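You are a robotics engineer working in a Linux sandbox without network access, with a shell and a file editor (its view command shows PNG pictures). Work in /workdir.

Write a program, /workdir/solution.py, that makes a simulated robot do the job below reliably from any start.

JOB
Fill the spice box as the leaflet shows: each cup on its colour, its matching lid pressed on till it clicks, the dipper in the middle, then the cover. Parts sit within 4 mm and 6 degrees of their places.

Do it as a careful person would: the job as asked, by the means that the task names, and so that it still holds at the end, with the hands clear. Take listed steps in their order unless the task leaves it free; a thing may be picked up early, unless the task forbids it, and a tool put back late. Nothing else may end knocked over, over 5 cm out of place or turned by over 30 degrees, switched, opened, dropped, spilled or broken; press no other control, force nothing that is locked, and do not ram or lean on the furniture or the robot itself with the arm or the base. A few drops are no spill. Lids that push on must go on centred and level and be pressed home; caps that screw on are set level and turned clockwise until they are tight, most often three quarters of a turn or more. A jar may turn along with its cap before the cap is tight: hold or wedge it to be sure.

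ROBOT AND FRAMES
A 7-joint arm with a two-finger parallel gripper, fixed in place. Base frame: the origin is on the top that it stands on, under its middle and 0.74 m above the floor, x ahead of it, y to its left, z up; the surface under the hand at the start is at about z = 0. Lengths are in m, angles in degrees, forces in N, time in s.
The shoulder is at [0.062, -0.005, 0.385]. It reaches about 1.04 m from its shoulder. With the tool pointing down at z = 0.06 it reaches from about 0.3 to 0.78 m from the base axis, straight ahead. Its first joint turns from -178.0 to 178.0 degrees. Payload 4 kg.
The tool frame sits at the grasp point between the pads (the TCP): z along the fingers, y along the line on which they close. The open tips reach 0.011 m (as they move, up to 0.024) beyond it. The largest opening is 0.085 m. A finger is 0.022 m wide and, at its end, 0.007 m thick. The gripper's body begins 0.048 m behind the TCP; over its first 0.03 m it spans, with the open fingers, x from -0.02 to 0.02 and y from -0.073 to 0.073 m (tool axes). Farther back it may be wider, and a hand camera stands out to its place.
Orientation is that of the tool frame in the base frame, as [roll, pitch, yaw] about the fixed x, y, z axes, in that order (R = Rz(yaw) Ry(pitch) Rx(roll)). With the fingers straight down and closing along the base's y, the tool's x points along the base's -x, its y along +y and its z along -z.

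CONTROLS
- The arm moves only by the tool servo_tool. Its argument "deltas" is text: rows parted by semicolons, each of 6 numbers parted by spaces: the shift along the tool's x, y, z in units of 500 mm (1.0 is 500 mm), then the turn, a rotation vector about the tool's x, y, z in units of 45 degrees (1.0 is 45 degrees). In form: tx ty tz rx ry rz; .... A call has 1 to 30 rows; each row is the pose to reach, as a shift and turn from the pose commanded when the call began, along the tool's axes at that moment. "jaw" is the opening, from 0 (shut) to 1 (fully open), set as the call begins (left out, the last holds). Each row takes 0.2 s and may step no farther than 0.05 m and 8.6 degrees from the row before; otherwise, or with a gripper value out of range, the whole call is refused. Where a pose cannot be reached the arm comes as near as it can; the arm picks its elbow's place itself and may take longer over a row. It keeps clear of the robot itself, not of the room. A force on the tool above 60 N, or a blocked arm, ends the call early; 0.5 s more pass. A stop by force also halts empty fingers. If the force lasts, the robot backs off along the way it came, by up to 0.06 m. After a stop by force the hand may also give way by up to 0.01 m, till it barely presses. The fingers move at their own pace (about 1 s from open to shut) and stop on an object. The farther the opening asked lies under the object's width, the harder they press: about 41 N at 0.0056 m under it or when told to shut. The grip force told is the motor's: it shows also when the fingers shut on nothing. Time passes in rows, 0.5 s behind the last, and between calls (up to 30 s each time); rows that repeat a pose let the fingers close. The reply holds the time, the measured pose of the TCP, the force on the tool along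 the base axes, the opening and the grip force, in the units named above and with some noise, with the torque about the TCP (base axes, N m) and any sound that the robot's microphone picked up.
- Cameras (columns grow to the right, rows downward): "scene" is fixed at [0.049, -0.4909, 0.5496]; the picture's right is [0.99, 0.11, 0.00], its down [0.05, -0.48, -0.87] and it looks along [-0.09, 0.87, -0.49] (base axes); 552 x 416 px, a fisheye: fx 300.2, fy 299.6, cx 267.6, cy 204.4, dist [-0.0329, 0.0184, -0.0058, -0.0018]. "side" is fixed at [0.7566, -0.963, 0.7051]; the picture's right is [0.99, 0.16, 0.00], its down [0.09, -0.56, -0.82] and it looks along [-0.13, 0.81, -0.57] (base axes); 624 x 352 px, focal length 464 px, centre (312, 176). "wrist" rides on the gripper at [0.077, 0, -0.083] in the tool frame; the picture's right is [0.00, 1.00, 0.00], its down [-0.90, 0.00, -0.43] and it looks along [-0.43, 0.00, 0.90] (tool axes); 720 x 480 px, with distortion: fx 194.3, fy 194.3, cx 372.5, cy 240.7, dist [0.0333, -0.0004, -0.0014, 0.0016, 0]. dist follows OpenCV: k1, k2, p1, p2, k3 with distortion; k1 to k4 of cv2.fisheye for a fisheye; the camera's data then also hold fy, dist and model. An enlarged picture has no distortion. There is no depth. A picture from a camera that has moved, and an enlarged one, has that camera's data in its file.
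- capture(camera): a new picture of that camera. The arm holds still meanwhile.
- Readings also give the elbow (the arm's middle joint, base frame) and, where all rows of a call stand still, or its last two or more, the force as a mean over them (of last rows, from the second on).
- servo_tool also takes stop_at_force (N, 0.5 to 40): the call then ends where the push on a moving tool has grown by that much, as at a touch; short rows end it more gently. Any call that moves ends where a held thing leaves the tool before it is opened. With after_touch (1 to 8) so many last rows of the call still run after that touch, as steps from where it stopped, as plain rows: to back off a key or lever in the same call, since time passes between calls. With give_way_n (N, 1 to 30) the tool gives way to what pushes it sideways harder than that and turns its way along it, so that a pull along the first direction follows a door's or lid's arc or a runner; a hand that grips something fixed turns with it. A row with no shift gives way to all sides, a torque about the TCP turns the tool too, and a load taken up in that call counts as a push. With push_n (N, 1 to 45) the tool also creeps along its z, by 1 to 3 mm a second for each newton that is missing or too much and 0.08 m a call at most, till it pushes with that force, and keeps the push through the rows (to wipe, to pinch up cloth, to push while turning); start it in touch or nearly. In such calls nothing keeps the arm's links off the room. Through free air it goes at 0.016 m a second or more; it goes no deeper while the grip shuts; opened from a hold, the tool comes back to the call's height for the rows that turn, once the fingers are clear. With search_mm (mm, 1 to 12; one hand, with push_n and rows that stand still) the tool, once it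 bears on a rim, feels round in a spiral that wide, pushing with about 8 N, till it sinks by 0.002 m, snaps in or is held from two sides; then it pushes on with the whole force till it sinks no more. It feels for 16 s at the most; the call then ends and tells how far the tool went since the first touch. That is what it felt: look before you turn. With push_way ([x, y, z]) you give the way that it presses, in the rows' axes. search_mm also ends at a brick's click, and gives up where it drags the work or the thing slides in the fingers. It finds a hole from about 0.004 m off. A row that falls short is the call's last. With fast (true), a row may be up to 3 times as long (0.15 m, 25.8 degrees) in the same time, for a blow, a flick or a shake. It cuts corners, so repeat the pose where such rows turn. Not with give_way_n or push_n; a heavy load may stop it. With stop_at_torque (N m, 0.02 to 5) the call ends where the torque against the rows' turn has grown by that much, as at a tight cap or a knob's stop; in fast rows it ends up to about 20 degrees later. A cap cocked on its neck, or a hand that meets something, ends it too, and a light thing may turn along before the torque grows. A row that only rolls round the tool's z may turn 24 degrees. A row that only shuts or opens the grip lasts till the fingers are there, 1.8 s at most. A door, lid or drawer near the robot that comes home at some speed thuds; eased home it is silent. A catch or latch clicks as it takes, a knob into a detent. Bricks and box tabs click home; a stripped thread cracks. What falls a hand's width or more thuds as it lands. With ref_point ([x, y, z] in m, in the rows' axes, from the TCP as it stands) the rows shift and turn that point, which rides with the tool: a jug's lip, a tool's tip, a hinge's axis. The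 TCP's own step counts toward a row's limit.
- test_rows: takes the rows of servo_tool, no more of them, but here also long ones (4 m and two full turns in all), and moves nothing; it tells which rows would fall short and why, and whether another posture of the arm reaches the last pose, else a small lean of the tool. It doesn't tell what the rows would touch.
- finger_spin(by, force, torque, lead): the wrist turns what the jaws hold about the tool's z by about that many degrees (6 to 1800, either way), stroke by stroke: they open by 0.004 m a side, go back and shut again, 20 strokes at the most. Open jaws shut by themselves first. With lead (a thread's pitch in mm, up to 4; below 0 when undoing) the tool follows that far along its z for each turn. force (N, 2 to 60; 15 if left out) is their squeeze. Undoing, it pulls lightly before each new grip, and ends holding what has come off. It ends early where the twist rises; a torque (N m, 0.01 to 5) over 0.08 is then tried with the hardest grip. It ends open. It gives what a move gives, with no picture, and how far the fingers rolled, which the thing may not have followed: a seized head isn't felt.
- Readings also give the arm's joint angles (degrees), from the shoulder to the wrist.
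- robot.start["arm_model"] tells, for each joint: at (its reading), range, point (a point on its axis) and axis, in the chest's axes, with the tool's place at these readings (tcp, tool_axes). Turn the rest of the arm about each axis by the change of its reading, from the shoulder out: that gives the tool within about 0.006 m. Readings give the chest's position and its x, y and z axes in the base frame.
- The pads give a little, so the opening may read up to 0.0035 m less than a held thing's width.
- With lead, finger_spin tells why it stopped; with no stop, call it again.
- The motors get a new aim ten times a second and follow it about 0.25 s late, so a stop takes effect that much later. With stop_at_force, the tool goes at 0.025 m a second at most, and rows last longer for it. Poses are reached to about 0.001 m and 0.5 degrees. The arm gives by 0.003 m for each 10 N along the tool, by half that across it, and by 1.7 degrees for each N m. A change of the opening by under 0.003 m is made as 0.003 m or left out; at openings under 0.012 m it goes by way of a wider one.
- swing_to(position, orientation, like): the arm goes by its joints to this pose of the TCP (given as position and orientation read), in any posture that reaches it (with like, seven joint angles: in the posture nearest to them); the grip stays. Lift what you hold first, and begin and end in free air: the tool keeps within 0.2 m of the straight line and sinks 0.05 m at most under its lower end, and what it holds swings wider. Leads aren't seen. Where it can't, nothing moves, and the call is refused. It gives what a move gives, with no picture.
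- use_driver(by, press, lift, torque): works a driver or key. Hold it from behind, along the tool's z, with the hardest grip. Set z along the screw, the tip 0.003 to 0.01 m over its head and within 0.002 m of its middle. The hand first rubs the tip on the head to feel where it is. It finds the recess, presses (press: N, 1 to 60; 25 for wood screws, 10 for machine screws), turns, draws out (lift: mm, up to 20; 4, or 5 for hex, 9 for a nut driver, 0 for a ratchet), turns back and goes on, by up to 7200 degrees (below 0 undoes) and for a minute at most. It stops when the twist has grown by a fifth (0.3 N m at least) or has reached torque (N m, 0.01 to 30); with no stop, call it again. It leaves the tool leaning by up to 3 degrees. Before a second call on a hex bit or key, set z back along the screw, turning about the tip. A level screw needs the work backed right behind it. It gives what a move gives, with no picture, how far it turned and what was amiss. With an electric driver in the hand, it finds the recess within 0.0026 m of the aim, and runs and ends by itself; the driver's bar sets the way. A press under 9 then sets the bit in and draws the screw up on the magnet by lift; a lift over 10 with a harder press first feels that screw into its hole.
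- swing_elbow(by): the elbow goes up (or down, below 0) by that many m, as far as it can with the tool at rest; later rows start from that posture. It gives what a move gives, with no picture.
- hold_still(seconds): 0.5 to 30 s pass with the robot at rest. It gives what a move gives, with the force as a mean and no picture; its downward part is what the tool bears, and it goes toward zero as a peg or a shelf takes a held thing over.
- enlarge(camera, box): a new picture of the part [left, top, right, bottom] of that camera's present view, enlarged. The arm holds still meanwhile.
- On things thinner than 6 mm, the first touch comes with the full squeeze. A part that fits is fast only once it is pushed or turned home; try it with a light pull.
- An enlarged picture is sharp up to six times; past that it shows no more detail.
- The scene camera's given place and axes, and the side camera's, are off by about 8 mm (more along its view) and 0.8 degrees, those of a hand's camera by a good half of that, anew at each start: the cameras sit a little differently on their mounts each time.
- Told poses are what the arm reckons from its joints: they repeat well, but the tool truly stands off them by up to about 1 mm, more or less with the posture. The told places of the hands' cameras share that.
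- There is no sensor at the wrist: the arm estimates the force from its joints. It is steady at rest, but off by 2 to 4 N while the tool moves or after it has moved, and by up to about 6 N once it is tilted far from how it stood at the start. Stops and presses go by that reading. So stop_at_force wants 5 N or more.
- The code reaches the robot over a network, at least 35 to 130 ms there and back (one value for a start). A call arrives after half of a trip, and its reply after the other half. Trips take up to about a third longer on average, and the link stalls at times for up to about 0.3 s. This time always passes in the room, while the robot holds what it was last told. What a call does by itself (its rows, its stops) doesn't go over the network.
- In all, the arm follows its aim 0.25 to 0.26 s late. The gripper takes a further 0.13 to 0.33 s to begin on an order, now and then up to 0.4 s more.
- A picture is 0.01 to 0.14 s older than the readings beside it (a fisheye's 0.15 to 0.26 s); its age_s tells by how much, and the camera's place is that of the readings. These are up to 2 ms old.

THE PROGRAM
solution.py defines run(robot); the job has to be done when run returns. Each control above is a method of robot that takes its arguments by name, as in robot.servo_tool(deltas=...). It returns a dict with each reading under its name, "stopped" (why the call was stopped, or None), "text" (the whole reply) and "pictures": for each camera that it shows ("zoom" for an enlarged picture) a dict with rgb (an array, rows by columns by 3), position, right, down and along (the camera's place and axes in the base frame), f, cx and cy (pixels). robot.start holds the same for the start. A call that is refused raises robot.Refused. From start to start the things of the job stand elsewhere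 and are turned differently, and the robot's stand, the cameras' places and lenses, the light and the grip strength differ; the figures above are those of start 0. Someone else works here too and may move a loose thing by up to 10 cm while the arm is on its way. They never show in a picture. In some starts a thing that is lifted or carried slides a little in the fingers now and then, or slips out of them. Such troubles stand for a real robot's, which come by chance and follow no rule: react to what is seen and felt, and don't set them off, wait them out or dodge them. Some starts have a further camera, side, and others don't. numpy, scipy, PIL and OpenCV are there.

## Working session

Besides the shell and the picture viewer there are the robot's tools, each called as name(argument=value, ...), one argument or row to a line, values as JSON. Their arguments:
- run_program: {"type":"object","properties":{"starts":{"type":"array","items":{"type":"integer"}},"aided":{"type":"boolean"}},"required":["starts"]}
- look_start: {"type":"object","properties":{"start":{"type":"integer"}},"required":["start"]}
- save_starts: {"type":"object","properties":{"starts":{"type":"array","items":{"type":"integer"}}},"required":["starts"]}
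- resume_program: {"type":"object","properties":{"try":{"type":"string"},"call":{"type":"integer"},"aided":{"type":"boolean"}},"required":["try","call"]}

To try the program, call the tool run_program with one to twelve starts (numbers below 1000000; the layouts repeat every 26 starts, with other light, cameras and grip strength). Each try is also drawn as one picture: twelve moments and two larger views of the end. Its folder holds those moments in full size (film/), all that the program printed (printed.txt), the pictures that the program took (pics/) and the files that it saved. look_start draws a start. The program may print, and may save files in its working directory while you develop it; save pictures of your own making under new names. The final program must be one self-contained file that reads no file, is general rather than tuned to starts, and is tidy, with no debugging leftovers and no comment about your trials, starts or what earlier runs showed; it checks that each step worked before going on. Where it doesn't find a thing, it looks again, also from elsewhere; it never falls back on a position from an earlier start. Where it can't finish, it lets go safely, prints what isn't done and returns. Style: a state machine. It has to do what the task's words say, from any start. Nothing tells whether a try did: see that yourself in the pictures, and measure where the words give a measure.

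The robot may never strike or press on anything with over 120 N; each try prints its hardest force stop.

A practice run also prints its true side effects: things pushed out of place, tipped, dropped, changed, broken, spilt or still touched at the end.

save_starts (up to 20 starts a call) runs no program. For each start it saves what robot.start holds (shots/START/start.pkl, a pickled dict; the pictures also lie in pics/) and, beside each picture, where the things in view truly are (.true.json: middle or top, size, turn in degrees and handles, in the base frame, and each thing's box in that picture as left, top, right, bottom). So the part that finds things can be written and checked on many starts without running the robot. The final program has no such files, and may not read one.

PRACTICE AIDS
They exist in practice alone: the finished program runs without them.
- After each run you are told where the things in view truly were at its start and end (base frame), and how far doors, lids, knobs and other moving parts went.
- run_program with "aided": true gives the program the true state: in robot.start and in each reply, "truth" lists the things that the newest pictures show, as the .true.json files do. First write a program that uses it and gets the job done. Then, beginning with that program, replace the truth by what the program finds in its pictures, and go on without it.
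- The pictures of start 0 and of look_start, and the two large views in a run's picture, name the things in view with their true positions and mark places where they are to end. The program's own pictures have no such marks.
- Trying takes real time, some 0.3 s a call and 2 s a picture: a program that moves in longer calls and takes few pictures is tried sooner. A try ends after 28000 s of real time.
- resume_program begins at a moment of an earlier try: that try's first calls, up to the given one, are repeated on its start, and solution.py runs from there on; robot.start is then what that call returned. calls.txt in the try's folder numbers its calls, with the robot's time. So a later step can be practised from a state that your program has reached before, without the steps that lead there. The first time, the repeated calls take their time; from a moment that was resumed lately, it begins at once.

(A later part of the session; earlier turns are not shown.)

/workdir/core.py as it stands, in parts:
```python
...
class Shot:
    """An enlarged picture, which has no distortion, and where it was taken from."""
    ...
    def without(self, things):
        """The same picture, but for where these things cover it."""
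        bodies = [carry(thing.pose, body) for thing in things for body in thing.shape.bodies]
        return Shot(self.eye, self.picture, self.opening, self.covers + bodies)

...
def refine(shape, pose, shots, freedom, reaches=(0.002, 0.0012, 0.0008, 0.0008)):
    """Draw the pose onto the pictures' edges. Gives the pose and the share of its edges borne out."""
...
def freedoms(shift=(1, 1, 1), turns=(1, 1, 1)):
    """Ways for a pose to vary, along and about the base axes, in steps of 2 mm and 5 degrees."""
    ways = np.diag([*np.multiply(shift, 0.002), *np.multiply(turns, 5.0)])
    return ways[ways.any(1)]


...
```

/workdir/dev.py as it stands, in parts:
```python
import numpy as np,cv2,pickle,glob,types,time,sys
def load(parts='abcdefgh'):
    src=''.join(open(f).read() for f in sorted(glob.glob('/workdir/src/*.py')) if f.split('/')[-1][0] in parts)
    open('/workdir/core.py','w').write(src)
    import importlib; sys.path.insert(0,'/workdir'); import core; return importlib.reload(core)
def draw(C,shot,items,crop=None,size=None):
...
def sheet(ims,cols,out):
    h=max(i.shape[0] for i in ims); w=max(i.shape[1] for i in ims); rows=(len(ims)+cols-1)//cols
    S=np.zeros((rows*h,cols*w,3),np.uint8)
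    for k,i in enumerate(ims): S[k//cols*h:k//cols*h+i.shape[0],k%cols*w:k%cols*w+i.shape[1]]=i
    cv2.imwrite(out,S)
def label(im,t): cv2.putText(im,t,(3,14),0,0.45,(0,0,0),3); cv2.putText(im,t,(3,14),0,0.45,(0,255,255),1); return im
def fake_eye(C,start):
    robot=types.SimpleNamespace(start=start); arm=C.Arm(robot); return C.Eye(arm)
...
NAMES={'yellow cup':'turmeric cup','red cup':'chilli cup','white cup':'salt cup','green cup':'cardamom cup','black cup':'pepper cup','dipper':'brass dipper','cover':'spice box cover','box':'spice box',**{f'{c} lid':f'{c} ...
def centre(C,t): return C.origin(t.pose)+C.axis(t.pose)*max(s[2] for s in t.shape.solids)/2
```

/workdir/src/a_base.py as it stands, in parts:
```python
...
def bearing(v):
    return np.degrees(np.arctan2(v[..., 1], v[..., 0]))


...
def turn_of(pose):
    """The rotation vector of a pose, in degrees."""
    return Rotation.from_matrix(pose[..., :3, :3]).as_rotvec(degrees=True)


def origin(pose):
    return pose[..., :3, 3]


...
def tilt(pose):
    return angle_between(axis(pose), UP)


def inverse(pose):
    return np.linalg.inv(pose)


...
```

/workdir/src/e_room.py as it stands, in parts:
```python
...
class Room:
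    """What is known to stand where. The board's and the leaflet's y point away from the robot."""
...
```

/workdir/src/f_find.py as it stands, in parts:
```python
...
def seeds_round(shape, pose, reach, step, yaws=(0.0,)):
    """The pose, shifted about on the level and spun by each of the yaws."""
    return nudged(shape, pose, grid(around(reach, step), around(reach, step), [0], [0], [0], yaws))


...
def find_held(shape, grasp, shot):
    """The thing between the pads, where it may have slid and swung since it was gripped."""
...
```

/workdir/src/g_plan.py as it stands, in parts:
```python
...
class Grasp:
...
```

```bash
cd /workdir; cut -c1-190 runs/010_start4/log.txt | head -150
```

```text
#0 0s t=0 SURVEY [box]
      find_box None
      find_box [402.5 -22.4  12. ] t0.0 y9 share 0.64
      calibrate [405.  -21.9  12. ] [ 1.5 -2.5  5.5] [0.07, -0.04, -0.06]
      find_cover [ 227.1 -203.1   12. ] t0.0 y0 share 0.64
      find_board [435.1   7.3   0. ] t0.0 y-134 share 0.80
      find_leaflet [ 631.  -175.3    0. ] t0.0 y-135 share 0.68
      calibrate [404.9 -22.   12. ] [ 3.4 -3.3  5.7] [-0.03, -0.3, -0.03]
#21 148s t=46 LIST_PARTS [box]
      yellow cup [309.7 102.1   8.1] t19.0 ERR [ 0.8 -0.2  0.9] t17 y-129.0
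      red cup [803.4 216.5  12. ] t0.0 ERR [-0.6  0.5  0. ] t0 y-63.0
      white cup [648.3 116.   12. ] t0.0 ERR [-0.7  1.   0. ] t0 y41.0
      green cup [813.5 332.9   0. ] t0.0 ERR [0.5 0.9 0. ] t0 y171.0
      black cup [611.5  33.6  12. ] t0.0 ERR [-0.5  0.6  0. ] t0 y-177.0
      yellow lid [647.2 224.4  12. ] t0.0 ERR [ 0.2  1.4 -0. ] t0 y45.0
      red lid [520.4 227.7  12. ] t0.0 ERR [ 0.4  1.7 -0. ] t0 y45.0
      white lid [478.5 142.   12. ] t0.0 ERR [-1.5  0.  -0. ] t0 y-100.0
      green lid [585.8 162.7  12. ] t0.0 ERR [-0.2  1.7 -0. ] t0 y45.0
      black lid [614.8 376.3  12. ] t0.0 ERR [-0.2  0.3 -0. ] t0 y-23.0
      dipper [713.9 333.8  12. ] t0.0 y98.6 ERR [-0.1  0.8 -0. ] t0 y99.0
      cover [ 227.1 -203.1   12. ] t0.0 ERR [ 0.1  0.9 -0.5] t0 y45.0
#41 273s t=83 CHOOSE_PART [box]
#41 273s t=83 APPROACH [yellow cup]
      plan_grasp w50 lean 12 pick twist -37 lean [-13.6  -1.3   0. ]
      examine 1 [308.5 102.2   7.8] t18.5 y6 share 0.83
      yellow cup [308.5 102.2   7.8] t18.5 ERR [-0.3 -0.1  0.8] t17 y-129.0
#44 309s t=95 APPROACH [yellow cup]
      plan_grasp w50 lean 6 pick twist -13 lean [-18.    1.7   0. ]
      examine 2 [308.6 102.4   7.2] t18.0 y-168 share 0.83
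      yellow cup [308.6 102.4   7.2] t18.0 ERR [-0.3 -0.2  0.1] t17 y-129.0
#46 327s t=100 GRIP [yellow cup]
      #47 [294.  122.2  87.3] F [1.4, -0.4, -0.2] op 68.3 0.1 
      #48 [300.6 111.2  44.6] F [-0.6, 0.4, -0.8] op 68.3 0.1 8.0
      #49 [300.8 111.3  44.7] F [-0.1, 0.7, -0.5] op 49.9 21.1 
#49 349s t=106 CARRY_OVER [yellow cup]
      plan_landing [376.9 -77.3  24. ] stopover False twist -15
#51 368s t=111 ALIGN [yellow cup]
      fit [405.4 -21.8  12. ] t0.0 y-135 share 0.72
      fit [376.5 -76.7  90.1] t0.6 y120 share 0.79
      find_held [376.5 -76.7  90.1] t0.6 y120 share 0.79 slid [ 1.3 -0.4 -0.2] turn [ 0.4 -0.7 -0. ]
      plan_landing [377.4 -77.1  24. ] stopover False twist -15
#54 376s t=112 SET_DOWN [yellow cup]
      #55 [376.8 -77.1  79. ] F [-0.1, 0.3, -0.5] op 49.9 21.3 8.0
      #56 [377.6 -76.9  63.2] F [-0.5, 0.2, 0.6] op 49.9 21.8 8.0 stopped in row 12: the force on the tool changed by as much as was ask
      short 0.2 lateral [0.9 0.4]
#56 406s t=118 RELEASE [yellow cup]
      #57 [377.3 -77.6  63.3] F [0.3, 0.5, 0.5] op 61.2 0.0 
      #58 [383.  -80.4 133.2] F [0.9, 0.2, -0.4] op 61.2 0.0 
#58 416s t=121 CHECK [yellow cup]
      examine 1 [376.1 -77.5  24. ] t0.0 y9 share 0.75
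      yellow cup [377.4 -77.1  24. ] t0.0 ERR [0.4 0.9 0. ] t0 y169.0
#59 418s t=121 CHOOSE_PART [yellow cup]
#59 418s t=121 APPROACH [red cup]
      plan_grasp w50 lean 12 pick twist 2 lean [ -0. -12.   0.]
      examine 1 [803.  216.3  12. ] t0.0 y28 share 0.79
      red cup [803.  216.3  12. ] t0.0 ERR [-1.   0.3  0. ] t0 y-63.0
#62 438s t=127 GRIP [red cup]
      #63 [792.2 211.8  95.3] F [-1.0, -0.3, 0.4] op 67.9 0.0 
      #64 [802.1 215.1  51.9] F [-0.5, -0.3, 0.0] op 67.9 0.0 8.0
      #65 [802.1 215.2  52.1] F [-0.4, -0.3, -0.1] op 49.1 21.0 
#65 466s t=134 CARRY_OVER [red cup]
      plan_landing [449.4 -65.5  24. ] stopover False twist -6
#67 499s t=140 ALIGN [red cup]
      fit [405.5 -21.4  12. ] t0.0 y-135 share 0.67
      fit [449.7 -66.   89.8] t0.9 y-15 share 0.73
      find_held [449.7 -66.   89.8] t0.9 y-15 share 0.73 slid [ 0.6 -0.5 -0.1] turn [-0.1  0.8 -0. ]
      plan_landing [449.4 -65.1  24. ] stopover False twist -6
#70 508s t=141 SET_DOWN [red cup]
      #71 [447.2 -64.8  79.5] F [0.0, 0.3, -0.9] op 49.1 21.1 8.0
      #72 [447.4 -64.9  64.2] F [-0.3, 0.3, 0.5] op 49.1 21.4 8.0 stopped in row 11: the force on the tool changed by as much as was ask
      short 0.5 lateral [1. 0.]
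#72 540s t=148 RELEASE [red cup]
      #73 [447.6 -64.9  64.2] F [0.3, 0.9, -0.2] op 61.6 0.0 
      #74 [433.7 -61.1 133.1] F [0.2, -0.6, -0.8] op 61.6 0.0 
#74 551s t=150 CHECK [red cup]
      examine 1 [449.2 -64.9  24. ] t0.0 y20 share 0.71
      red cup [449.4 -65.1  24. ] t0.0 ERR [-0.6 -0.1 -0. ] t0 y-96.0
#75 552s t=150 CHOOSE_PART [red cup]
#75 552s t=150 APPROACH [white cup]
      plan_grasp w50 lean 0 pick twist -4 lean [0. 0. 0.]
      examine 1 [647.6 115.2  12. ] t0.0 y-5 share 0.76
      white cup [647.6 115.2  12. ] t0.0 ERR [-1.4  0.2  0. ] t0 y41.0
#77 570s t=155 GRIP [white cup]
      #78 [646.7 115.5  94.4] F [-0.1, 1.0, -0.2] op 68.6 0.0 
      #79 [647.8 115.5  49.9] F [-0.4, 0.0, 0.7] op 68.6 0.1 8.0
      #80 [647.8 115.5  49.9] F [-0.1, -0.3, 0.3] op 49.1 21.1 
#80 598s t=162 CARRY_OVER [white cup]
      plan_landing [460.7   6.9  24. ] stopover False twist 29
#82 625s t=166 ALIGN [white cup]
      fit [405.8 -20.9  12. ] t0.0 y-135 share 0.59
      fit [453.8   2.6  80.5] t18.5 y29 share 0.55
      find_held [453.8   2.6  80.5] t18.5 y30 share 0.55 slid [ 6.   0.  11.2] turn [ -1.4 -18.6  -0. ]
      plan_landing [461.2   7.   24. ] stopover False twist 57
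#85 638s t=168 SET_DOWN [white cup]
      #86 [455.    0.9  86.5] F [-0.5, 0.4, 0.8] op 49.1 21.4 8.0
      #87 [455.4   1.1  66.4] F [-1.9, 0.5, 8.1] op 49.1 20.8 8.0
   !! Trouble('it met nothing to stand on')
#87 675s t=175 RECOVER [white cup]
      find_held [465.2  12.7  94.2] t8.9 y45 share 0.54 slid [ 3.   0.2 -5.3] turn [1.6 8.6 0.3]
#89 688s t=176 CARRY_OVER [white cup]
      plan_landing [461.2   7.   24. ] stopover False twist 67
#91 701s t=179 ALIGN [white cup]
      fit [404.4 -21.3  12. ] t0.0 y-135 share 0.77
      fit [457.5  -3.8  83. ] t10.8 y58 share 0.56
      find_held [457.5  -3.8  83. ] t10.8 y60 share 0.56 slid [-3.8 -0.   4.7] turn [ -3.8 -10.1  -0.7]
      plan_landing [459.6   7.   24. ] stopover False twist 60
#94 713s t=180 SET_DOWN [white cup]
      #95 [453.4  -0.3  86.5] F [-0.7, -1.2, -0.4] op 49.1 21.2 8.0
      #96 [454.   -0.4  66.1] F [-0.5, 0.0, -0.1] op 49.1 20.9 8.0 stopped in row 14: the force on the tool changed by as much as was ask
      short -4.7 lateral [ 0.8 -0.5]
#96 751s t=188 RELEASE [white cup]
      #97 [454.   -0.3  66.1] F [-0.6, 0.4, 0.1] op 61.6 0.1 
      #98 [440.4 -20.9 132.1] F [-0.4, -0.5, -1.0] op 61.6 0.0 
#98 765s t=190 CHECK [white cup]
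      examine 1 [459.9   7.8  24. ] t0.0 y-3 share 0.76
      white cup [459.6   7.   24. ] t0.0 ERR [-0.4 -0.   0. ] t0 y80.0
#99 767s t=190 CHOOSE_PART [white cup]
#99 767s t=190 APPROACH [green cup]
      plan_grasp w50 lean 24 pick twist 2 lean [ -0. -24.   0.]
      examine 1 [812.3 332.4  -0. ] t0.0 y24 share 0.76
      green cup [812.3 332.4  -0. ] t0.0 ERR [-0.7  0.4 -0. ] t0 y171.0
#102 789s t=196 GRIP [green cup]
      #103 [791.7 322.4  81. ] F [-0.5, -1.2, 0.1] op 68.3 0.1 
      #104 [808.  330.2  40.1] F [-0.4, 0.0, 0.1] op 68.3 0.0 8.0
      #105 [808.  330.2  40.3] F [0.3, 0.2, -0.3] op 49.1 21.0 
#105 815s t=203 CARRY_OVER [green cup]
      plan_landing [394.6  40.   24. ] stopover False twist -90
#108 852s t=211 ALIGN [green cup]
      fit [405.2 -22.1  12. ] t0.0 y-135 share 0.81
      fit [393.7  40.2  90.9] t0.5 y-75 share 0.77
      find_held [393.7  40.2  90.9] t0.5 y-75 share 0.77 slid [ 1.1 -0.5 -0.4] turn [-0.2  0.6 -0.1]
      plan_landing [395.3  39.1  24. ] stopover False twist -89
#111 864s t=212 SET_DOWN [green cup]
      #112 [391.9  43.9  79.7] F [0.0, -0.6, -1.3] op 49.1 21.1 8.0
      #113 [392.   43.4  64.4] F [1.5, -0.2, -0.8] op 49.1 20.7 8.0 stopped in row 11: the force on the tool changed by as much as was ask
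      short 0.5 lateral [ 0.  -0.3]
#113 900s t=218 RELEASE [green cup]
      #114 [392.   43.4  64.4] F [1.7, 0.1, -1.1] op 61.6 0.1 
      #115 [377.3  67.6 128.5] F [0.8, -0.3, -1.2] op 61.6 0.0 
#115 910s t=221 CHECK [green cup]
      examine 1 [394.7  38.8  24. ] t0.0 y-12 share 0.74
      green cup [395.3  39.1  24. ] t0.0 ERR [ 0.3  0.1 -0. ] t0 y86.0
#116 912s t=221 CHOOSE_PART [green cup]
#116 912s t=221 APPROACH [black cup]
      plan_grasp w50 lean 0 pick twist -0 lean [0. 0. 0.]
      examine 1 [611.7  33.   12. ] t0.0 y22 share 0.79
      black cup [611.7  33.   12. ] t0.0 ERR [-0.3 -0.   0. ] t0 y-177.0
#118 933s t=226 GRIP [black cup]
      #119 [611.5  33.7  94.7] F [-0.7, -0.3, -0.9] op 68.3 0.1 
      #120 [611.1  32.8  49.6] F [-0.9, 1.1, -0.8] op 68.3 0.2 8.0
```

View /workdir/runs/010_start4/film.png

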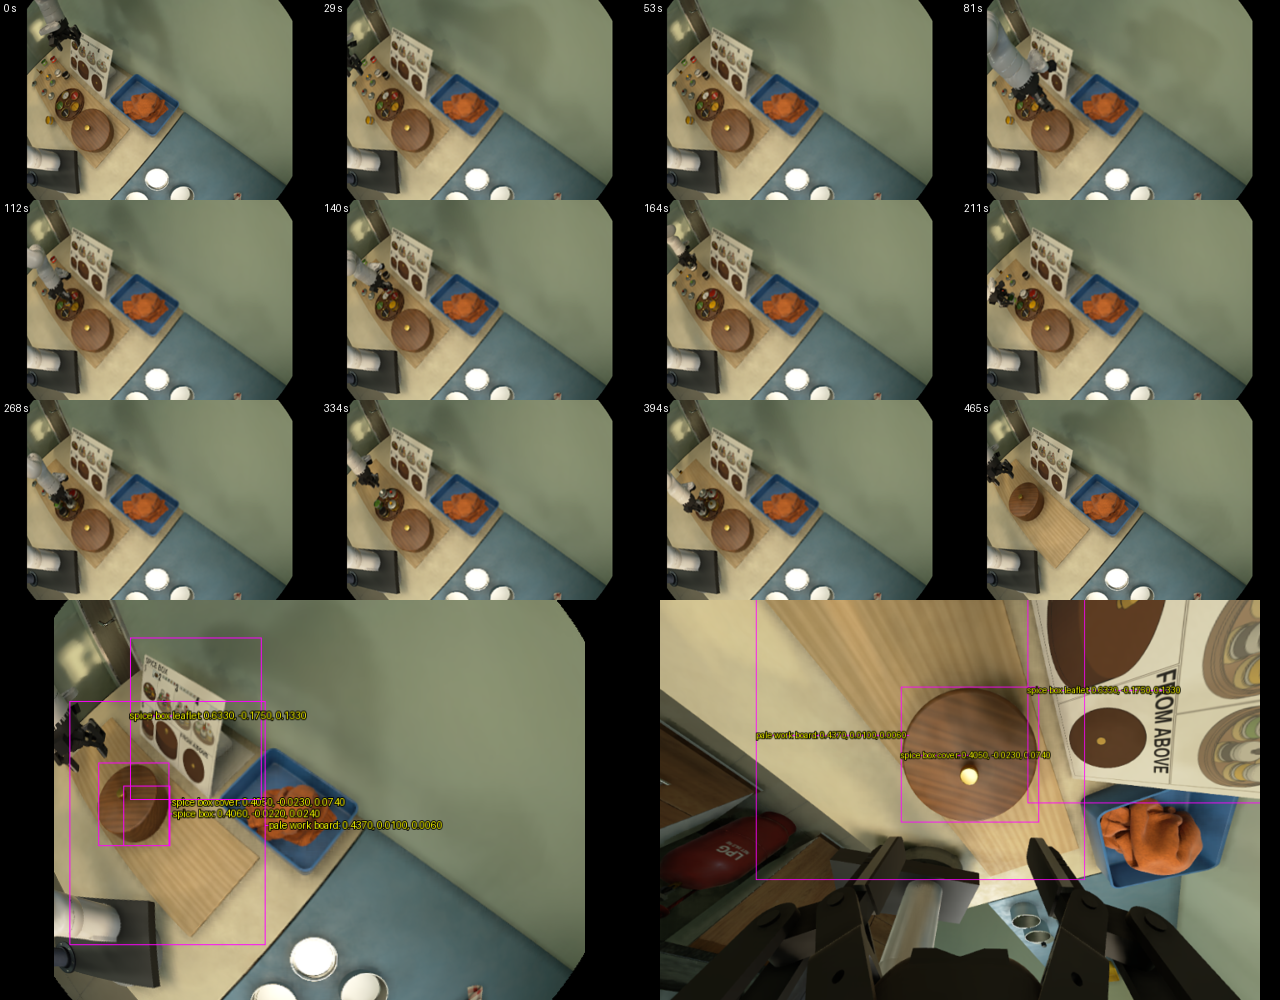

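```bash
cd /workdir && cut -c1-150 runs/010_start4/log.txt | sed -n '151,400p' | grep -v "CHOOSE\|RELEASE\|  fit\|plan_landing\|CARRY" | sed 's/stopped in row.*/STOP/' | awk 'NR<48 || NR>110'
```

```text
      #121 [611.5  33.5  49.7] F [-0.1, 0.8, 0.3] op 49.9 21.1 
#123 981s t=238 ALIGN [black cup]
      find_held [343.9 -13.7  90.2] t0.4 y0 share 0.79 slid [ 1.5 -0.5 -0.9] turn [-0.   0.3  0. ]
#126 990s t=239 SET_DOWN [black cup]
      #127 [342.7 -13.1  76.7] F [0.5, 0.8, 0.0] op 49.9 21.3 8.0
      #128 [342.7 -12.6  61.6] F [1.0, 0.0, 0.9] op 49.9 21.1 8.0 STOP
      short 0.4 lateral [0.6 0.4]
      #129 [342.6 -13.7  61.5] F [0.1, 0.3, -0.9] op 61.2 0.0 
      #130 [342.4 -13.1 131.6] F [-0.5, -0.7, -1.2] op 61.2 0.1 
#130 1035s t=248 CHECK [black cup]
      examine 1 [342.3 -13.7  24. ] t0.0 y6 share 0.77
      black cup [343.8 -12.9  24. ] t0.0 ERR [ 0.8  1.1 -0. ] t0 y165.0
#131 1036s t=248 APPROACH [yellow lid]
      plan_grasp w16 lean 0 pick twist -2 lean [0. 0. 0.]
      examine 1 [645.4 223.1  12. ] t0.0 y-1 share 0.80
      yellow lid [645.4 223.1  12. ] t0.0 ERR [-1.6  0.1 -0. ] t0 y45.0
#133 1055s t=254 GRIP [yellow lid]
      #134 [645.6 222.1  92.9] F [0.1, -0.4, -0.6] op 34.3 0.0 
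      #135 [645.4 222.6  48.2] F [0.0, 0.2, 0.3] op 33.9 0.0 8.0
      #136 [645.4 222.7  48.1] F [-0.6, 1.2, -0.3] op 15.6 21.4 
#138 1099s t=266 ALIGN [yellow lid]
      find_held [349.  -70.3  91.7] t0.0 y-30 share 0.73 slid [ 2.5 -0.5 -1.7] turn [-0.2 -0.   0. ]
#141 1108s t=267 SET_DOWN [yellow lid]
      #142 [373.6 -77.7 110. ] F [-0.7, 0.7, -0.5] op 15.6 21.0 8.0
      #143 [374.5 -77.1  96.1] F [0.5, 0.4, 1.3] op 15.6 20.6 8.0 STOP
      short 1.9 lateral [0.9 0.1]
#143 1132s t=271 PRESS [yellow lid]
      #144 [374.5 -77.2  93.8] F [1.0, -0.7, 1.1] op 15.6 21.0 18.0 heard: snap STOP
      short -0.3
      #145 [373.6 -77.1  93.9] F [0.1, 0.3, -0.1] op 27.3 0.1 
      #146 [373.3 -77.9 163.4] F [-0.2, -0.1, -0.8] op 27.3 0.0 
#146 1172s t=277 CHECK [yellow lid]
      examine 1 [375.5 -77.4  59. ] t0.0 y-12 share 0.81
      yellow lid [376.1 -77.4  59. ] t0.0 ERR [-0.9  0.6  0. ] t0 y13.0
#147 1173s t=277 APPROACH [red lid]
      plan_grasp w16 lean 0 pick twist -8 lean [0. 0. 0.]
      examine 1 [518.9 225.4  12. ] t0.0 y6 share 0.81
      red lid [518.9 225.4  12. ] t0.0 ERR [-1.1 -0.6 -0. ] t0 y45.0
#149 1193s t=283 GRIP [red lid]
      #150 [518.7 225.1  94. ] F [-0.1, 0.1, -0.3] op 34.3 0.1 
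      #151 [518.6 225.8  49.1] F [0.1, -0.2, -0.1] op 34.3 0.1 8.0
      #152 [518.6 225.8  49.2] F [0.0, -0.2, -0.1] op 15.6 18.4 
#154 1233s t=295 ALIGN [red lid]
      find_held [420.6 -59.1 103.4] t0.4 y-15 share 0.73 slid [ 2.  -0.7 -0.8] turn [-0.6 -0.1 -0. ]
#157 1242s t=296 SET_DOWN [red lid]
      #158 [447.1 -65.5 110.7] F [0.5, -0.6, 0.2] op 15.6 19.1 8.0
      #159 [447.3 -65.4  97.2] F [-1.4, -0.5, 0.5] op 15.6 19.2 8.0 STOP
#206 1633s t=384 SET_DOWN [black lid]
      #207 [339.8 -14.4 109.8] F [-0.2, -0.7, 0.1] op 16.0 19.4 8.0
      #208 [340.9 -13.8  96.3] F [0.9, 0.3, 1.1] op 15.6 19.7 8.0 STOP
      short 2.3 lateral [1.  0.8]
#208 1662s t=389 PRESS [black lid]
      #209 [341.  -13.5  93.8] F [0.8, 0.3, 0.9] op 15.6 19.4 18.0 heard: snap STOP
      short -0.1
      #210 [339.7 -14.7  93.3] F [-0.1, -0.6, -0.1] op 27.3 0.1 
      #211 [339.7 -14.7 163.6] F [-0.2, -0.6, 0.1] op 27.3 0.0 
#211 1701s t=395 CHECK [black lid]
      examine 1 [342.2 -13.8  59. ] t0.0 y-4 share 0.81
      black lid [342.3 -13.9  59. ] t0.0 ERR [-0.7  0.1  0. ] t0 y-59.0
#212 1703s t=395 APPROACH [dipper]
      plan_grasp w2 lean 12 pick twist -21 lean [ -0. -12.   0.]
      examine 1 [713.3 332.9  12. ] t0.0 y98 share 0.70
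      dipper [713.3 332.9  12. ] t0.0 y98.3 ERR [-0.7 -0.1 -0. ] t0 y99.0
#214 1724s t=401 APPROACH [dipper]
      plan_grasp w2 lean 12 pick twist -22 lean [ -0. -12.   0.]
      examine 2 [713.3 332.9  12. ] t0.0 y98 share 0.69
      dipper [713.3 332.9  12. ] t0.0 y98.1 ERR [-0.7 -0.1 -0. ] t0 y99.0
#216 1741s t=405 GRIP [dipper]
      #217 [699.5 343.1 122.7] F [-0.9, 0.0, -0.4] op 20.7 0.1 
      #218 [708.5 344.8  79.6] F [-0.1, 0.1, -0.3] op 20.7 0.0 8.0
      #219 [708.5 344.8  80. ] F [-0.3, -1.3, 0.0] op 2.3 30.2 
#222 1807s t=420 ALIGN [dipper]
      find_held [408.9 -26.3  94.4] t11.5 y-136 share 0.56 slid [5.9 1.4 9.4] turn [  0.6 -11.6   0.6]
#225 1818s t=421 SET_DOWN [dipper]
      #226 [402.7 -41.  113.7] F [-1.4, 0.3, -1.3] op 2.3 30.3 8.0
      #227 [402.9 -41.2  97.9] F [-1.1, 1.2, 0.1] op 2.3 30.3 8.0 STOP
      short -0.7 lateral [ 0.1 -0.2]
      #228 [402.1 -41.1  97.6] F [-0.6, -0.4, -0.3] op 12.9 0.1 
      #229 [421.9 -60.5 162.1] F [-1.1, 0.1, 0.3] op 12.9 0.1 
#229 1871s t=432 CHECK [dipper]
      examine 1 [404.9 -23.4  24. ] t0.0 y-58 share 0.55
      dipper [404.3 -22.1  24. ] t0.0 y-134.8 ERR [-1.7  0.9 -0. ] t0 y-148.0
#232 1891s t=436 APPROACH [cover]
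      plan_grasp w26 lean 6 pick twist 18 lean [-0.  6.  0.]
      cover [ 226.5 -203.7   12. ] t0.0 ERR [-0.5  0.3 -0.5] t0 y45.0
#234 1905s t=440 GRIP [cover]
      #235 [ 231.3 -206.9  159.5] F [-0.4, 0.0, -0.5] op 44.9 0.0 
      #236 [ 227.7 -204.5  114.6] F [-0.9, -0.7, 0.1] op 44.9 0.0 8.0
      #237 [ 227.7 -204.4  114.6] F [0.1, -0.9, 0.5] op 27.7 35.2 
#239 1956s t=451 ALIGN [cover]
      find_held [404.6 -21.4 125.5] t0.4 y45 share 0.64 slid [ 1.2 -0.2 -1.3] turn [-0.1 -0.4  0. ]
#241 1963s t=452 SET_DOWN [cover]
      #242 [405.3 -22.2 179.9] F [-0.1, 0.4, -4.0] op 27.7 35.5 8.0
      #243 [405.5 -22.2 141.2] F [-0.2, 0.1, -3.1] op 27.7 35.3 8.0
      #244 [405.6 -22.4 126.7] F [-0.7, 0.2, -2.6] op 27.7 35.6 8.0 STOP
      short 0.8 lateral [ 0.2 -0.6]
      #245 [405.6 -22.4 126.7] F [-0.4, 0.1, -0.2] op 36.7 0.2 
      #246 [412.  -20.3 196.8] F [0.2, -0.3, -1.4] op 36.7 0.0 
#246 2022s t=464 CHECK [cover]
      examine 1 [403.8 -22.6  24. ] t0.0 y0 share 0.80
      cover [405.3 -21.7  24. ] t0.0 ERR [ 0.3  1.3 -0.5] t0 y91.0
#247 2024s t=464 FINISH [cover]
```

```bash
cd /workdir && cut -c1-150 runs/010_start9/log.txt | sed 's/stopped in row.*/STOP/' | grep -A42 -m1 "APPROACH .green cup"; head -8 runs/010_start9/log.txt; grep find_held runs/010_start9/log.txt | head -4
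```

```text
#78 608s t=158 APPROACH [green cup]
      plan_grasp w50 lean 12 pick twist -21 lean [ -0. -12.   0.]
      examine 1 [ 645.1 -479.5    0. ] t0.0 y21 share 0.76
      green cup [ 645.1 -479.5    0. ] t0.0 ERR [-0.9  0.5  0. ] t0 y-29.0
#80 628s t=163 GRIP [green cup]
      #81 [ 639.1 -469.6   83.7] F [2.1, -0.3, 0.3] op 68.4 0.1 
      #82 [ 644.4 -477.    40.2] F [0.5, 0.7, 0.5] op 68.4 0.0 8.0
      #83 [ 644.3 -477.1   40.2] F [2.0, 0.8, -0.1] op 49.6 20.0 
#83 652s t=170 CARRY_OVER [green cup]
      plan_landing [ 326.2 -369.7   24. ] stopover False twist 26
#85 681s t=175 ALIGN [green cup]
      fit [ 277.9 -333.    12. ] t0.0 y87 share 0.58
      fit [ 327.5 -369.6   89.9] t1.0 y43 share 0.73
      find_held [ 327.5 -369.6   89.9] t1.0 y43 share 0.73 slid [-1.1  1.1  0.8] turn [-0.1  0.8 -0. ]
      plan_landing [ 326.4 -371.7   24. ] stopover False twist 25
#88 692s t=177 SET_DOWN [green cup]
      #89 [ 326.3 -370.4   81. ] F [0.2, 0.1, -0.6] op 49.6 20.3 8.0
      #90 [ 325.7 -370.5   74.1] F [0.1, -0.8, 0.4] op 49.6 20.3 8.0 STOP
   !! Trouble('it bears 9 mm too high')
#90 720s t=182 RECOVER [green cup]
      find_held [ 329.7 -370.9   91.7] t2.3 y42 share 0.73 slid [-0.5  0.1 -0.3] turn [0.2 2.2 0. ]
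#92 727s t=184 CARRY_OVER [green cup]
      plan_landing [ 326.4 -371.7   24. ] stopover False twist 24
#94 736s t=186 ALIGN [green cup]
      fit [ 278.7 -333.4   12. ] t0.0 y88 share 0.59
      fit [ 328.8 -371.2   89.9] t0.2 y42 share 0.74
      find_held [ 328.8 -371.2   89.9] t0.2 y42 share 0.74 slid [-0.  -0.   0.1] turn [ 0.  -0.1  0. ]
      plan_landing [ 327.8 -371.3   24. ] stopover False twist 25
#97 744s t=187 SET_DOWN [green cup]
      #98 [ 328.1 -369.5   80.5] F [1.7, -0.4, -2.2] op 49.6 20.5 8.0
      #99 [ 327.3 -369.9   75.5] F [-0.4, -0.2, 0.2] op 49.6 20.0 8.0 STOP
   !! Trouble('it bears 11 mm too high')
#99 774s t=192 RECOVER [green cup]
      find_held [ 330.1 -370.    91. ] t0.3 y43 share 0.75 slid [ 0.   0.1 -0. ] turn [0.1 0.1 0. ]
#101 784s t=193 CARRY_OVER [green cup]
      plan_landing [ 327.8 -371.3   24. ] stopover False twist 25
#103 794s t=196 ALIGN [green cup]
      fit [ 277.5 -332.1   12. ] t0.0 y88 share 0.71
      fit [ 330.  -370.    90.8] t0.3 y43 share 0.75
      find_held [ 330.  -370.    90.8] t0.3 y43 share 0.75 slid [-0. -0.  0.] turn [-0.  0. -0.]
      plan_landing [ 326.4 -370.2   24. ] stopover False twist 25
#106 804s t=197 SET_DOWN [green cup]
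      #107 [ 326.6 -368.1   80.8] F [2.3, 0.3, -0.9] op 49.6 20.0 8.0
#0 0s t=0 SURVEY [box]
      find_box None
      find_box [ 282.5 -329.4   12. ] t0.0 y16 share 0.64
      calibrate [ 276.7 -332.8   12. ] [ 0.9  1.7 -4.7] [-0.13, 0.05, 0.04]
      find_cover [  29.1 -300.8   12. ] t0.0 y0 share 0.73
      find_board [ 325.7 -301.2    0. ] t0.0 y180 share 0.80
      find_leaflet [ 327.  -576.6    0. ] t0.0 y-179 share 0.80
      calibrate [ 276.7 -333.1   12. ] [ 2.   2.7 -4.8] [-0.0, -0.02, -0.26]
      find_held [ 259.3 -272.5   90.2] t0.5 y164 share 0.75 slid [-1.4  1.2  0. ] turn [-0.   0.3  0. ]
      find_held [ 213.7 -337.1   81.6] t10.1 y-61 share 0.60 slid [-5.2  1.   8.4] turn [-0.4 10.1 -0.1]
      find_held [ 255.8 -383.8   82. ] t16.4 y-16 share 0.57 slid [ 4.1  1.2 10.4] turn [  0.4 -16.4  -0. ]
      find_held [ 327.5 -369.6   89.9] t1.0 y43 share 0.73 slid [-1.1  1.1  0.8] turn [-0.1  0.8 -0. ]
```

```bash
cd /workdir && cat >> dev.py <<'EOF'
def events(C,run):
    D=pickle.load(open(f'/workdir/runs/{run}/events.pkl','rb')); out=[]
    for e in D['ev']:
        e=types.SimpleNamespace(**e); e.file=f'/workdir/runs/{run}/pics/{e.call:03d}_zoom.png'; e.start=D['start']; out.append(e)
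    return out
def shot_of(C,e,error=None):
    eye=fake_eye(C,e.start); eye.error=e.error if error is None else error; eye.calibrated=e.cal
    return C.Shot(eye,dict(e.pic,rgb=cv2.imread(e.file)[...,::-1].copy()),e.opening)
def room_of(C,e):
    room=C.Room()
    for t in [room.box,room.board,room.leaflet]+room.parts: t.pose,t.placed=e.poses[t.name]
    return room,next(t for t in [room.box]+room.parts if t.name==e.thing)
EOF
cat > t12.py <<'EOF'
from dev import *
C=load('abcdefgh'); np.set_printoptions(precision=1,suppress=True,legacy='1.25',linewidth=200); ims=[]
for run in sys.argv[1:]:
  E=events(C,run)
  for i,e in enumerate(E):
    if e.holding and (e.state=='recover' or (e.state=='align' and (E[i-1].state=='align' or e.thing=='cover'))):
        s=shot_of(C,e); room,t=room_of(C,e); g=C.Grasp(*e.grasp,0)
        p,q=C.find_held(t.shape,g,s); tr=e.truth[NAMES[t.name]]; d=C.inverse(s.tool)@p@g.tool
        t.pose=p
        print(run,e.call,t.name,'share %.2f'%q,'slid',C.origin(d)*1000,C.turn_of(d),'err',(centre(C,t)-tr['centre'])*1000,'tilt %.1f'%C.tilt(p),tr['tilt'],tr['call'],tr['yaw'])
        if q<0.62 or e.call==87: ims.append(label(cv2.resize(draw(C,s,[(t.shape,p,(255,0,255))]),None,fx=0.66,fy=0.66),f'{run} {e.call}'))
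sheet(ims[:9],3,'v/a.png')
EOF
python3 t12.py 010_start4 010_start9
```

```text
[ WARN:0@0.568] global loadsave.cpp:275 findDecoder imread_('/workdir/runs/010_start4/pics/053_zoom.png'): can't open/read file: check file path/integrity
Traceback (most recent call last):
  File "/workdir/t12.py", line 7, in <module>
    s=shot_of(C,e); room,t=room_of(C,e); g=C.Grasp(*e.grasp,0)
  File "/workdir/dev.py", line 43, in shot_of
    return C.Shot(eye,dict(e.pic,rgb=cv2.imread(e.file)[...,::-1].copy()),e.opening)
                                     ~~~~~~~~~~~~~~~~~~^^^^^^^^^^
TypeError: 'NoneType' object is not subscriptable
```

```bash
cd /workdir && ls runs/010_start4/pics | grep png | tr '\n' ' '; ls runs/010_start4; sed -n 48,56p runs/010_start4/calls.txt; python3 -c "
import pickle; D=pickle.load(open('runs/010_start4/events.pkl','rb')); print([e['call'] for e in D['ev']])"
```

```text
000_scene.png 000_side.png 000_wrist.png 002_zoom.png 005_zoom.png 007_zoom.png 010_zoom.png 013_zoom.png 015_zoom.png 019_zoom.png 022_zoom.png 024_zoom.png 027_zoom.png 030_zoom.png 032_zoom.png 035_zoom.png 037_zoom.png 040_zoom.png 042_zoom.png 045_zoom.png 047_zoom.png 050_zoom.png 052_zoom.png 056_zoom.png 059_zoom.png 066_zoom.png 067_zoom.png 075_zoom.png 079_zoom.png 087_zoom.png 088_zoom.png 095_zoom.png 098_zoom.png 105_zoom.png 106_zoom.png 112_zoom.png 115_zoom.png 116_zoom.png 123_zoom.png 126_zoom.png 135_zoom.png 136_zoom.png 142_zoom.png 145_zoom.png 151_zoom.png 152_zoom.png 159_zoom.png 162_zoom.png 168_zoom.png 169_zoom.png 177_zoom.png 180_zoom.png 186_zoom.png 187_zoom.png 195_zoom.png 197_zoom.png 204_zoom.png 205_zoom.png 213_zoom.png 215_zoom.png 221_zoom.png 222_zoom.png 230_zoom.png 232_zoom.png 240_zoom.png 241_zoom.png 249_zoom.png 251_zoom.png 253_zoom.png 261_zoom.png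 262_zoom.png 268_zoom.png 270_zoom.png 273_zoom.png 279_zoom.png 287_zoom.png calls.txt
events.pkl
film
film.png
log.txt
pics
printed.txt
solution.py
48 104.5 s servo_tool
49 106.4 s servo_tool
50 108.1 s servo_tool
51 110.7 s servo_tool
52 110.8 s enlarge
53 111.0 s enlarge
54 112.0 s servo_tool
55 115.4 s servo_tool
56 118.3 s servo_tool
[2, 4, 6, 8, 10, 12, 15, 17, 19, 21, 23, 25, 27, 29, 31, 33, 35, 37, 39, 41, 44, 46, 52, 53, 59, 62, 68, 69, 75, 77, 83, 84, 89, 92, 93, 99, 102, 109, 110, 116, 118, 124, 125, 131, 133, 139, 140, 147, 149, 155, 156, 163, 165, 171, 172, 179, 181, 187, 188, 195, 197, 204, 205, 212, 214, 216, 223, 224, 230, 232, 234, 240, 247]
```

```bash
cd /workdir && python3 - <<'EOF'
s=open('dev.py').read()
s=s.replace("""    for e in D['ev']:
        e=types.SimpleNamespace(**e); e.file=f'/workdir/runs/{run}/pics/{e.call:03d}_zoom.png';""","""    files=sorted(glob.glob(f'/workdir/runs/{run}/pics/*_zoom.png'),key=lambda f:int(f.split('/')[-1].split('_')[0]))
    files=files[-len(D['ev']):]
    for e,f in zip(D['ev'],files):
        e=types.SimpleNamespace(**e); e.file=f; j=json.load(open(f[:-3]+'json')); assert abs(j['f']-e.pic['f'])<0.2,(f,e.call);""").replace("import numpy as np,","import json,numpy as np,")
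open('dev.py','w').write(s)
EOF
ls runs/010_start4/pics/*zoom.png | wc -l; python3 t12.py 010_start4 010_start9
```

```text
73
010_start4 53 yellow cup share 0.79 slid [ 1.3 -0.4 -0.2] [ 0.4 -0.7 -0. ] err [-0.4  0.1  0.1] tilt 0.6 1 53 169.0
010_start4 69 red cup share 0.73 slid [ 0.6 -0.5 -0.1] [-0.1  0.8 -0. ] err [-0.7  0.1 -0.2] tilt 0.9 0 69 -95.0
010_start4 84 white cup share 0.55 slid [ 6.   0.  11.2] [ -1.4 -18.6  -0. ] err [ -1.7  -0.6 -10.6] tilt 18.5 0 84 64.0
010_start4 89 white cup share 0.54 slid [ 3.   0.2 -5.3] [1.6 8.6 0.3] err [ 4.4  6.  -3. ] tilt 8.9 17 89 80.0
010_start4 93 white cup share 0.56 slid [-3.8 -0.   4.7] [ -3.8 -10.1  -0.7] err [  0.1   0.1 -11.4] tilt 10.8 8 93 94.0
010_start4 110 green cup share 0.77 slid [ 1.1 -0.5 -0.4] [-0.2  0.6 -0.1] err [-0.4  0.4 -0.1] tilt 0.5 0 110 86.0
010_start4 125 black cup share 0.79 slid [ 1.5 -0.5 -0.9] [-0.   0.3  0. ] err [-1.2  0.2  0.2] tilt 0.4 0 125 165.0
010_start4 140 yellow lid share 0.73 slid [ 2.5 -0.5 -1.7] [-0.2 -0.   0. ] err [-1.   0.7  0.7] tilt 0.0 0 140 12.0
010_start4 156 red lid share 0.73 slid [ 2.  -0.7 -0.8] [-0.6 -0.1 -0. ] err [-0.3 -0.   1.4] tilt 0.4 0 156 12.0
010_start4 172 white lid share 0.73 slid [ 1.8 -1.  -1.3] [-1.   0.3  0. ] err [-1.1  0.5  0.9] tilt 1.0 0 172 -116.0
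010_start4 188 green lid share 0.73 slid [ 1.9 -0.7 -1.4] [-0.3  0.1  0. ] err [-0.7  0.2  1.9] tilt 0.5 0 188 40.0
010_start4 205 black lid share 0.76 slid [ 2.3 -0.6 -1.9] [-0.3 -0.   0. ] err [-0.8  0.   0.8] tilt 0.3 0 205 -58.0
010_start4 224 dipper share 0.56 slid [5.9 1.4 9.4] [  0.6 -11.6   0.6] err [ 1.   0.1 -9.2] tilt 11.5 0 224 -135.0
010_start4 240 cover share 0.64 slid [ 1.2 -0.2 -1.3] [-0.1 -0.4  0. ] err [-1.1 -0.3  1. ] tilt 0.4 0 240 91.0
010_start9 40 yellow cup share 0.75 slid [-1.4  1.2  0. ] [-0.   0.3  0. ] err [-0.6  0.6  0.2] tilt 0.5 0 40 -18.0
010_start9 57 red cup share 0.60 slid [-5.2  1.   8.4] [-0.4 10.1 -0.1] err [-1.1 -1.6 -7.8] tilt 10.1 0 57 -173.0
010_start9 72 white cup share 0.57 slid [ 4.1  1.2 10.4] [  0.4 -16.4  -0. ] err [-0.9  0.5 -8.9] tilt 16.4 0 72 -22.0
010_start9 87 green cup share 0.73 slid [-1.1  1.1  0.8] [-0.1  0.8 -0. ] err [-0.8  0.6 -0.1] tilt 1.0 0 87 -2.0
010_start9 92 green cup share 0.73 slid [-0.5  0.1 -0.3] [0.2 2.2 0. ] err [-1.1  0.5 -0.3] tilt 2.3 2 92 -2.0
010_start9 96 green cup share 0.74 slid [-0.  -0.   0.1] [ 0.  -0.1  0. ] err [-1.2  0.8 -0.1] tilt 0.2 0 96 -2.0
010_start9 101 green cup share 0.75 slid [ 0.   0.1 -0. ] [0.1 0.1 0. ] err [-1.  1.  0.] tilt 0.3 0 101 -2.0
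010_start9 105 green cup share 0.75 slid [-0. -0.  0.] [-0.  0. -0.] err [-1.1  1.  -0.2] tilt 0.3 0 105 -2.0
010_start9 110 green cup share 0.73 slid [-0. -0. -0.] [0. 0. 0.] err [-0.8  0.5 -0.6] tilt 0.2 1 110 -1.0
010_start9 114 green cup share 0.74 slid [ 0.  0. -0.] [-0.1 -0.  -0. ] err [-1.3  1.   0. ] tilt 0.3 0 114 -1.0
010_start9 119 green cup share 0.73 slid [-0.4  0.1 -0.2] [0.4 1.9 0.1] err [-0.7  0.5 -0.6] tilt 1.7 1 119 -1.0
010_start9 123 green cup share 0.75 slid [-0.1 -0.   0.1] [ 0.1 -0.1  0. ] err [-0.9  0.2 -0.6] tilt 0.2 1 123 -1.0
010_start9 128 green cup share 0.73 slid [-0.4  0.  -0.2] [0.2 2.1 0.1] err [-0.6  0.9  0.1] tilt 1.9 1 128 1.0
010_start9 132 green cup share 0.75 slid [ 0.   0.  -0.1] [-0.  0. -0.] err [-1.4  0.4  0.3] tilt 0.4 0 132 1.0
010_start9 137 green cup share 0.75 slid [-0.2  0.  -0.1] [0.1 0.8 0. ] err [-0.5  0.8 -0.5] tilt 1.1 0 137 1.0
010_start9 141 green cup share 0.74 slid [0. 0. 0.] [ 0.1 -0.1  0. ] err [-1.   1.   0.2] tilt 0.1 1 141 1.0
010_start9 146 green cup share 0.75 slid [-0.4 -0.  -0.2] [0.1 1.9 0. ] err [-0.9  0.8  0.3] tilt 2.0 1 146 2.0
010_start9 150 green cup share 0.74 slid [-0.   0.   0.1] [0.1 0.  0. ] err [-0.5  1.  -0. ] tilt 0.2 1 150 2.0
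```

View /workdir/v/a.png

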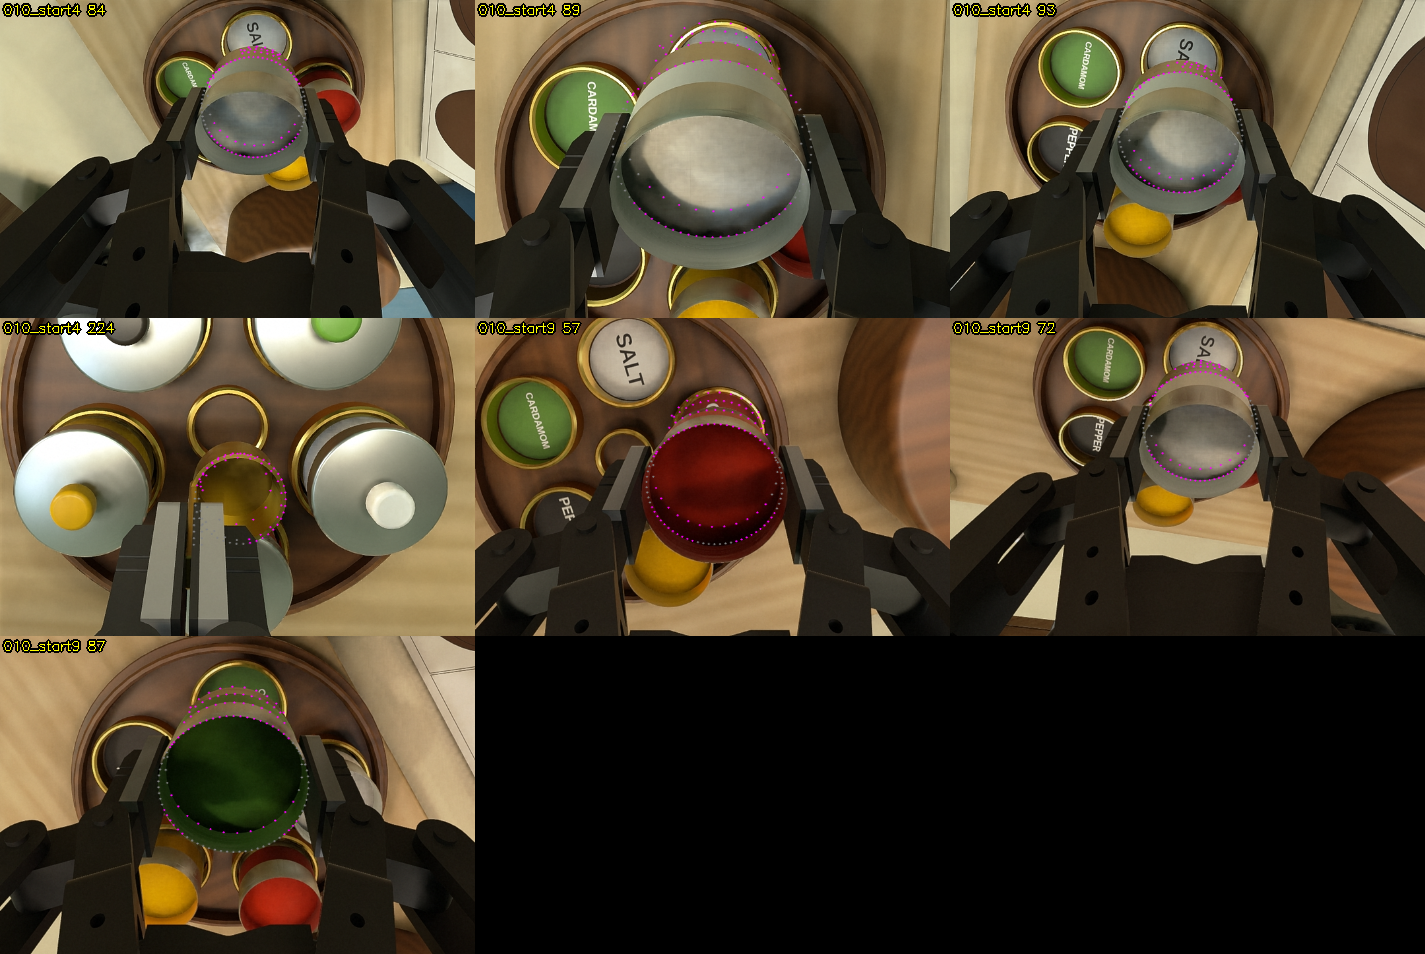

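```bash
cd /workdir && cat > t13.py <<'EOF'
from dev import *
C=load('abcdefgh'); np.set_printoptions(precision=1,suppress=True,legacy='1.25',linewidth=200); ims=[]
for run in sys.argv[1:]:
  E=events(C,run)
  for i,e in enumerate(E[:-1]):
    if e.state=='align' and E[i+1].state=='align' and 'lid' not in e.thing and e.call<112+200*('4' in run[4:]):
        room,t=room_of(C,e); s=shot_of(C,e).without([t]+[p for p in room.parts if p.placed]); t0=time.time()
        R=[C.refine(C.BOX,p,[s],C.SLIDES_AND_SPINS) for p in C.seeds_round(C.BOX,room.box.pose,0.0015,0.0015)]
        U={}
        for p,q in R: U[(round(p[0,3]*1000,1),round(p[1,3]*1000,1),round(C.bearing(p[:3,0]),1))]=round(q,2)
        b=max(R,key=lambda r:r[1])[0]
        f,q=C.refine(C.BOX,b,[s],C.freedoms(turns=(0,0,1)),reaches=(0.001,)*4)
        print(run,e.call,t.name,'%.2fs'%((time.time()-t0)/9),sorted(U.items(),key=lambda x:-x[1])[:4],'free z',C.origin(f)*1000,round(q,2))
        if e.call in(86,83,223): ims.append(draw(C,s,[(C.BOX,b,(255,0,255))]))
e=[e for e in events(C,'010_start4') if e.call==230][0]; room,t=room_of(C,e); s=shot_of(C,e)
ims.append(draw(C,s,[(C.DIPPER,t.pose,(255,0,255))]))
sheet(ims[:4],2,'v/a.png')
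EOF
python3 t13.py 010_start4 010_start9
```

```text
010_start4 52 yellow cup 0.01s [((405.4, -21.8, -134.9), 0.72), ((405.4, -21.7, -134.9), 0.72), ((405.8, -21.9, -134.5), 0.65), ((406.1, -23.2, -134.9), 0.63)] free z [405.4 -21.8  12. ] 0.74
010_start4 68 red cup 0.01s [((405.5, -21.4, -134.9), 0.67), ((405.3, -21.0, -135.2), 0.65), ((404.9, -21.7, -134.7), 0.63), ((405.1, -20.8, -134.9), 0.59)] free z [405.5 -21.5  12.3] 0.68
010_start4 83 white cup 0.01s [((404.5, -21.6, -134.9), 0.68), ((404.1, -21.8, -135.3), 0.65), ((404.9, -21.5, -134.7), 0.62), ((406.1, -20.8, -135.0), 0.62)] free z [404.4 -21.6  11.6] 0.69
010_start4 92 white cup 0.01s [((404.4, -21.3, -134.9), 0.76), ((404.9, -20.7, -135.8), 0.64), ((405.3, -20.3, -135.3), 0.61), ((404.8, -19.6, -134.8), 0.59)] free z [404.5 -21.2  12.2] 0.77
010_start4 109 green cup 0.01s [((405.1, -22.1, -134.9), 0.82), ((405.2, -22.1, -134.9), 0.82), ((404.5, -20.7, -134.9), 0.62), ((405.7, -20.8, -135.1), 0.62)] free z [405.2 -22.1  12.2] 0.82
010_start4 124 black cup 0.01s [((405.1, -22.4, -134.8), 0.75), ((405.0, -22.4, -134.9), 0.68), ((406.6, -22.2, -135.0), 0.6), ((406.7, -23.3, -134.6), 0.53)] free z [405.  -22.4  12.1] 0.76
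010_start4 223 dipper 0.01s [((404.3, -22.1, -134.8), 0.74), ((404.3, -22.0, -134.2), 0.71), ((404.7, -22.5, -134.7), 0.65), ((404.2, -23.8, -134.4), 0.48)] free z [404.3 -22.1  12.4] 0.76
010_start9 39 yellow cup 0.01s [((276.7, -333.3, 88.7), 0.79), ((276.8, -333.7, 88.4), 0.71), ((276.0, -333.2, 88.9), 0.62), ((276.7, -331.9, 88.7), 0.61)] free z [ 276.8 -333.3   12.5] 0.81
010_start9 56 red cup 0.01s [((277.0, -332.7, 88.4), 0.71), ((277.6, -332.7, 88.9), 0.65), ((277.6, -332.5, 88.9), 0.64), ((276.3, -333.0, 88.8), 0.59)] free z [ 277.  -332.7   12. ] 0.71
010_start9 71 white cup 0.01s [((277.4, -331.5, 87.9), 0.77), ((277.1, -332.1, 88.4), 0.69), ((277.2, -333.4, 88.1), 0.61), ((277.9, -331.5, 88.8), 0.6)] free z [ 277.4 -331.6   12.2] 0.77
010_start9 86 green cup 0.01s [((277.3, -332.5, 88.2), 0.73), ((277.1, -332.2, 87.9), 0.65), ((276.4, -332.6, 87.4), 0.63), ((278.8, -333.3, 88.4), 0.55)] free z [ 277.3 -332.6   12.6] 0.73
010_start9 95 green cup 0.01s [((277.6, -332.2, 88.1), 0.7), ((277.4, -332.1, 87.9), 0.64), ((276.7, -332.3, 87.4), 0.6), ((278.7, -333.2, 88.2), 0.57)] free z [ 277.6 -332.4   12.4] 0.71
010_start9 104 green cup 0.01s [((277.5, -332.2, 88.1), 0.71), ((277.5, -332.1, 88.1), 0.71), ((278.2, -332.9, 89.2), 0.61), ((278.6, -333.2, 88.1), 0.58)] free z [ 277.5 -332.3   12.5] 0.72
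```

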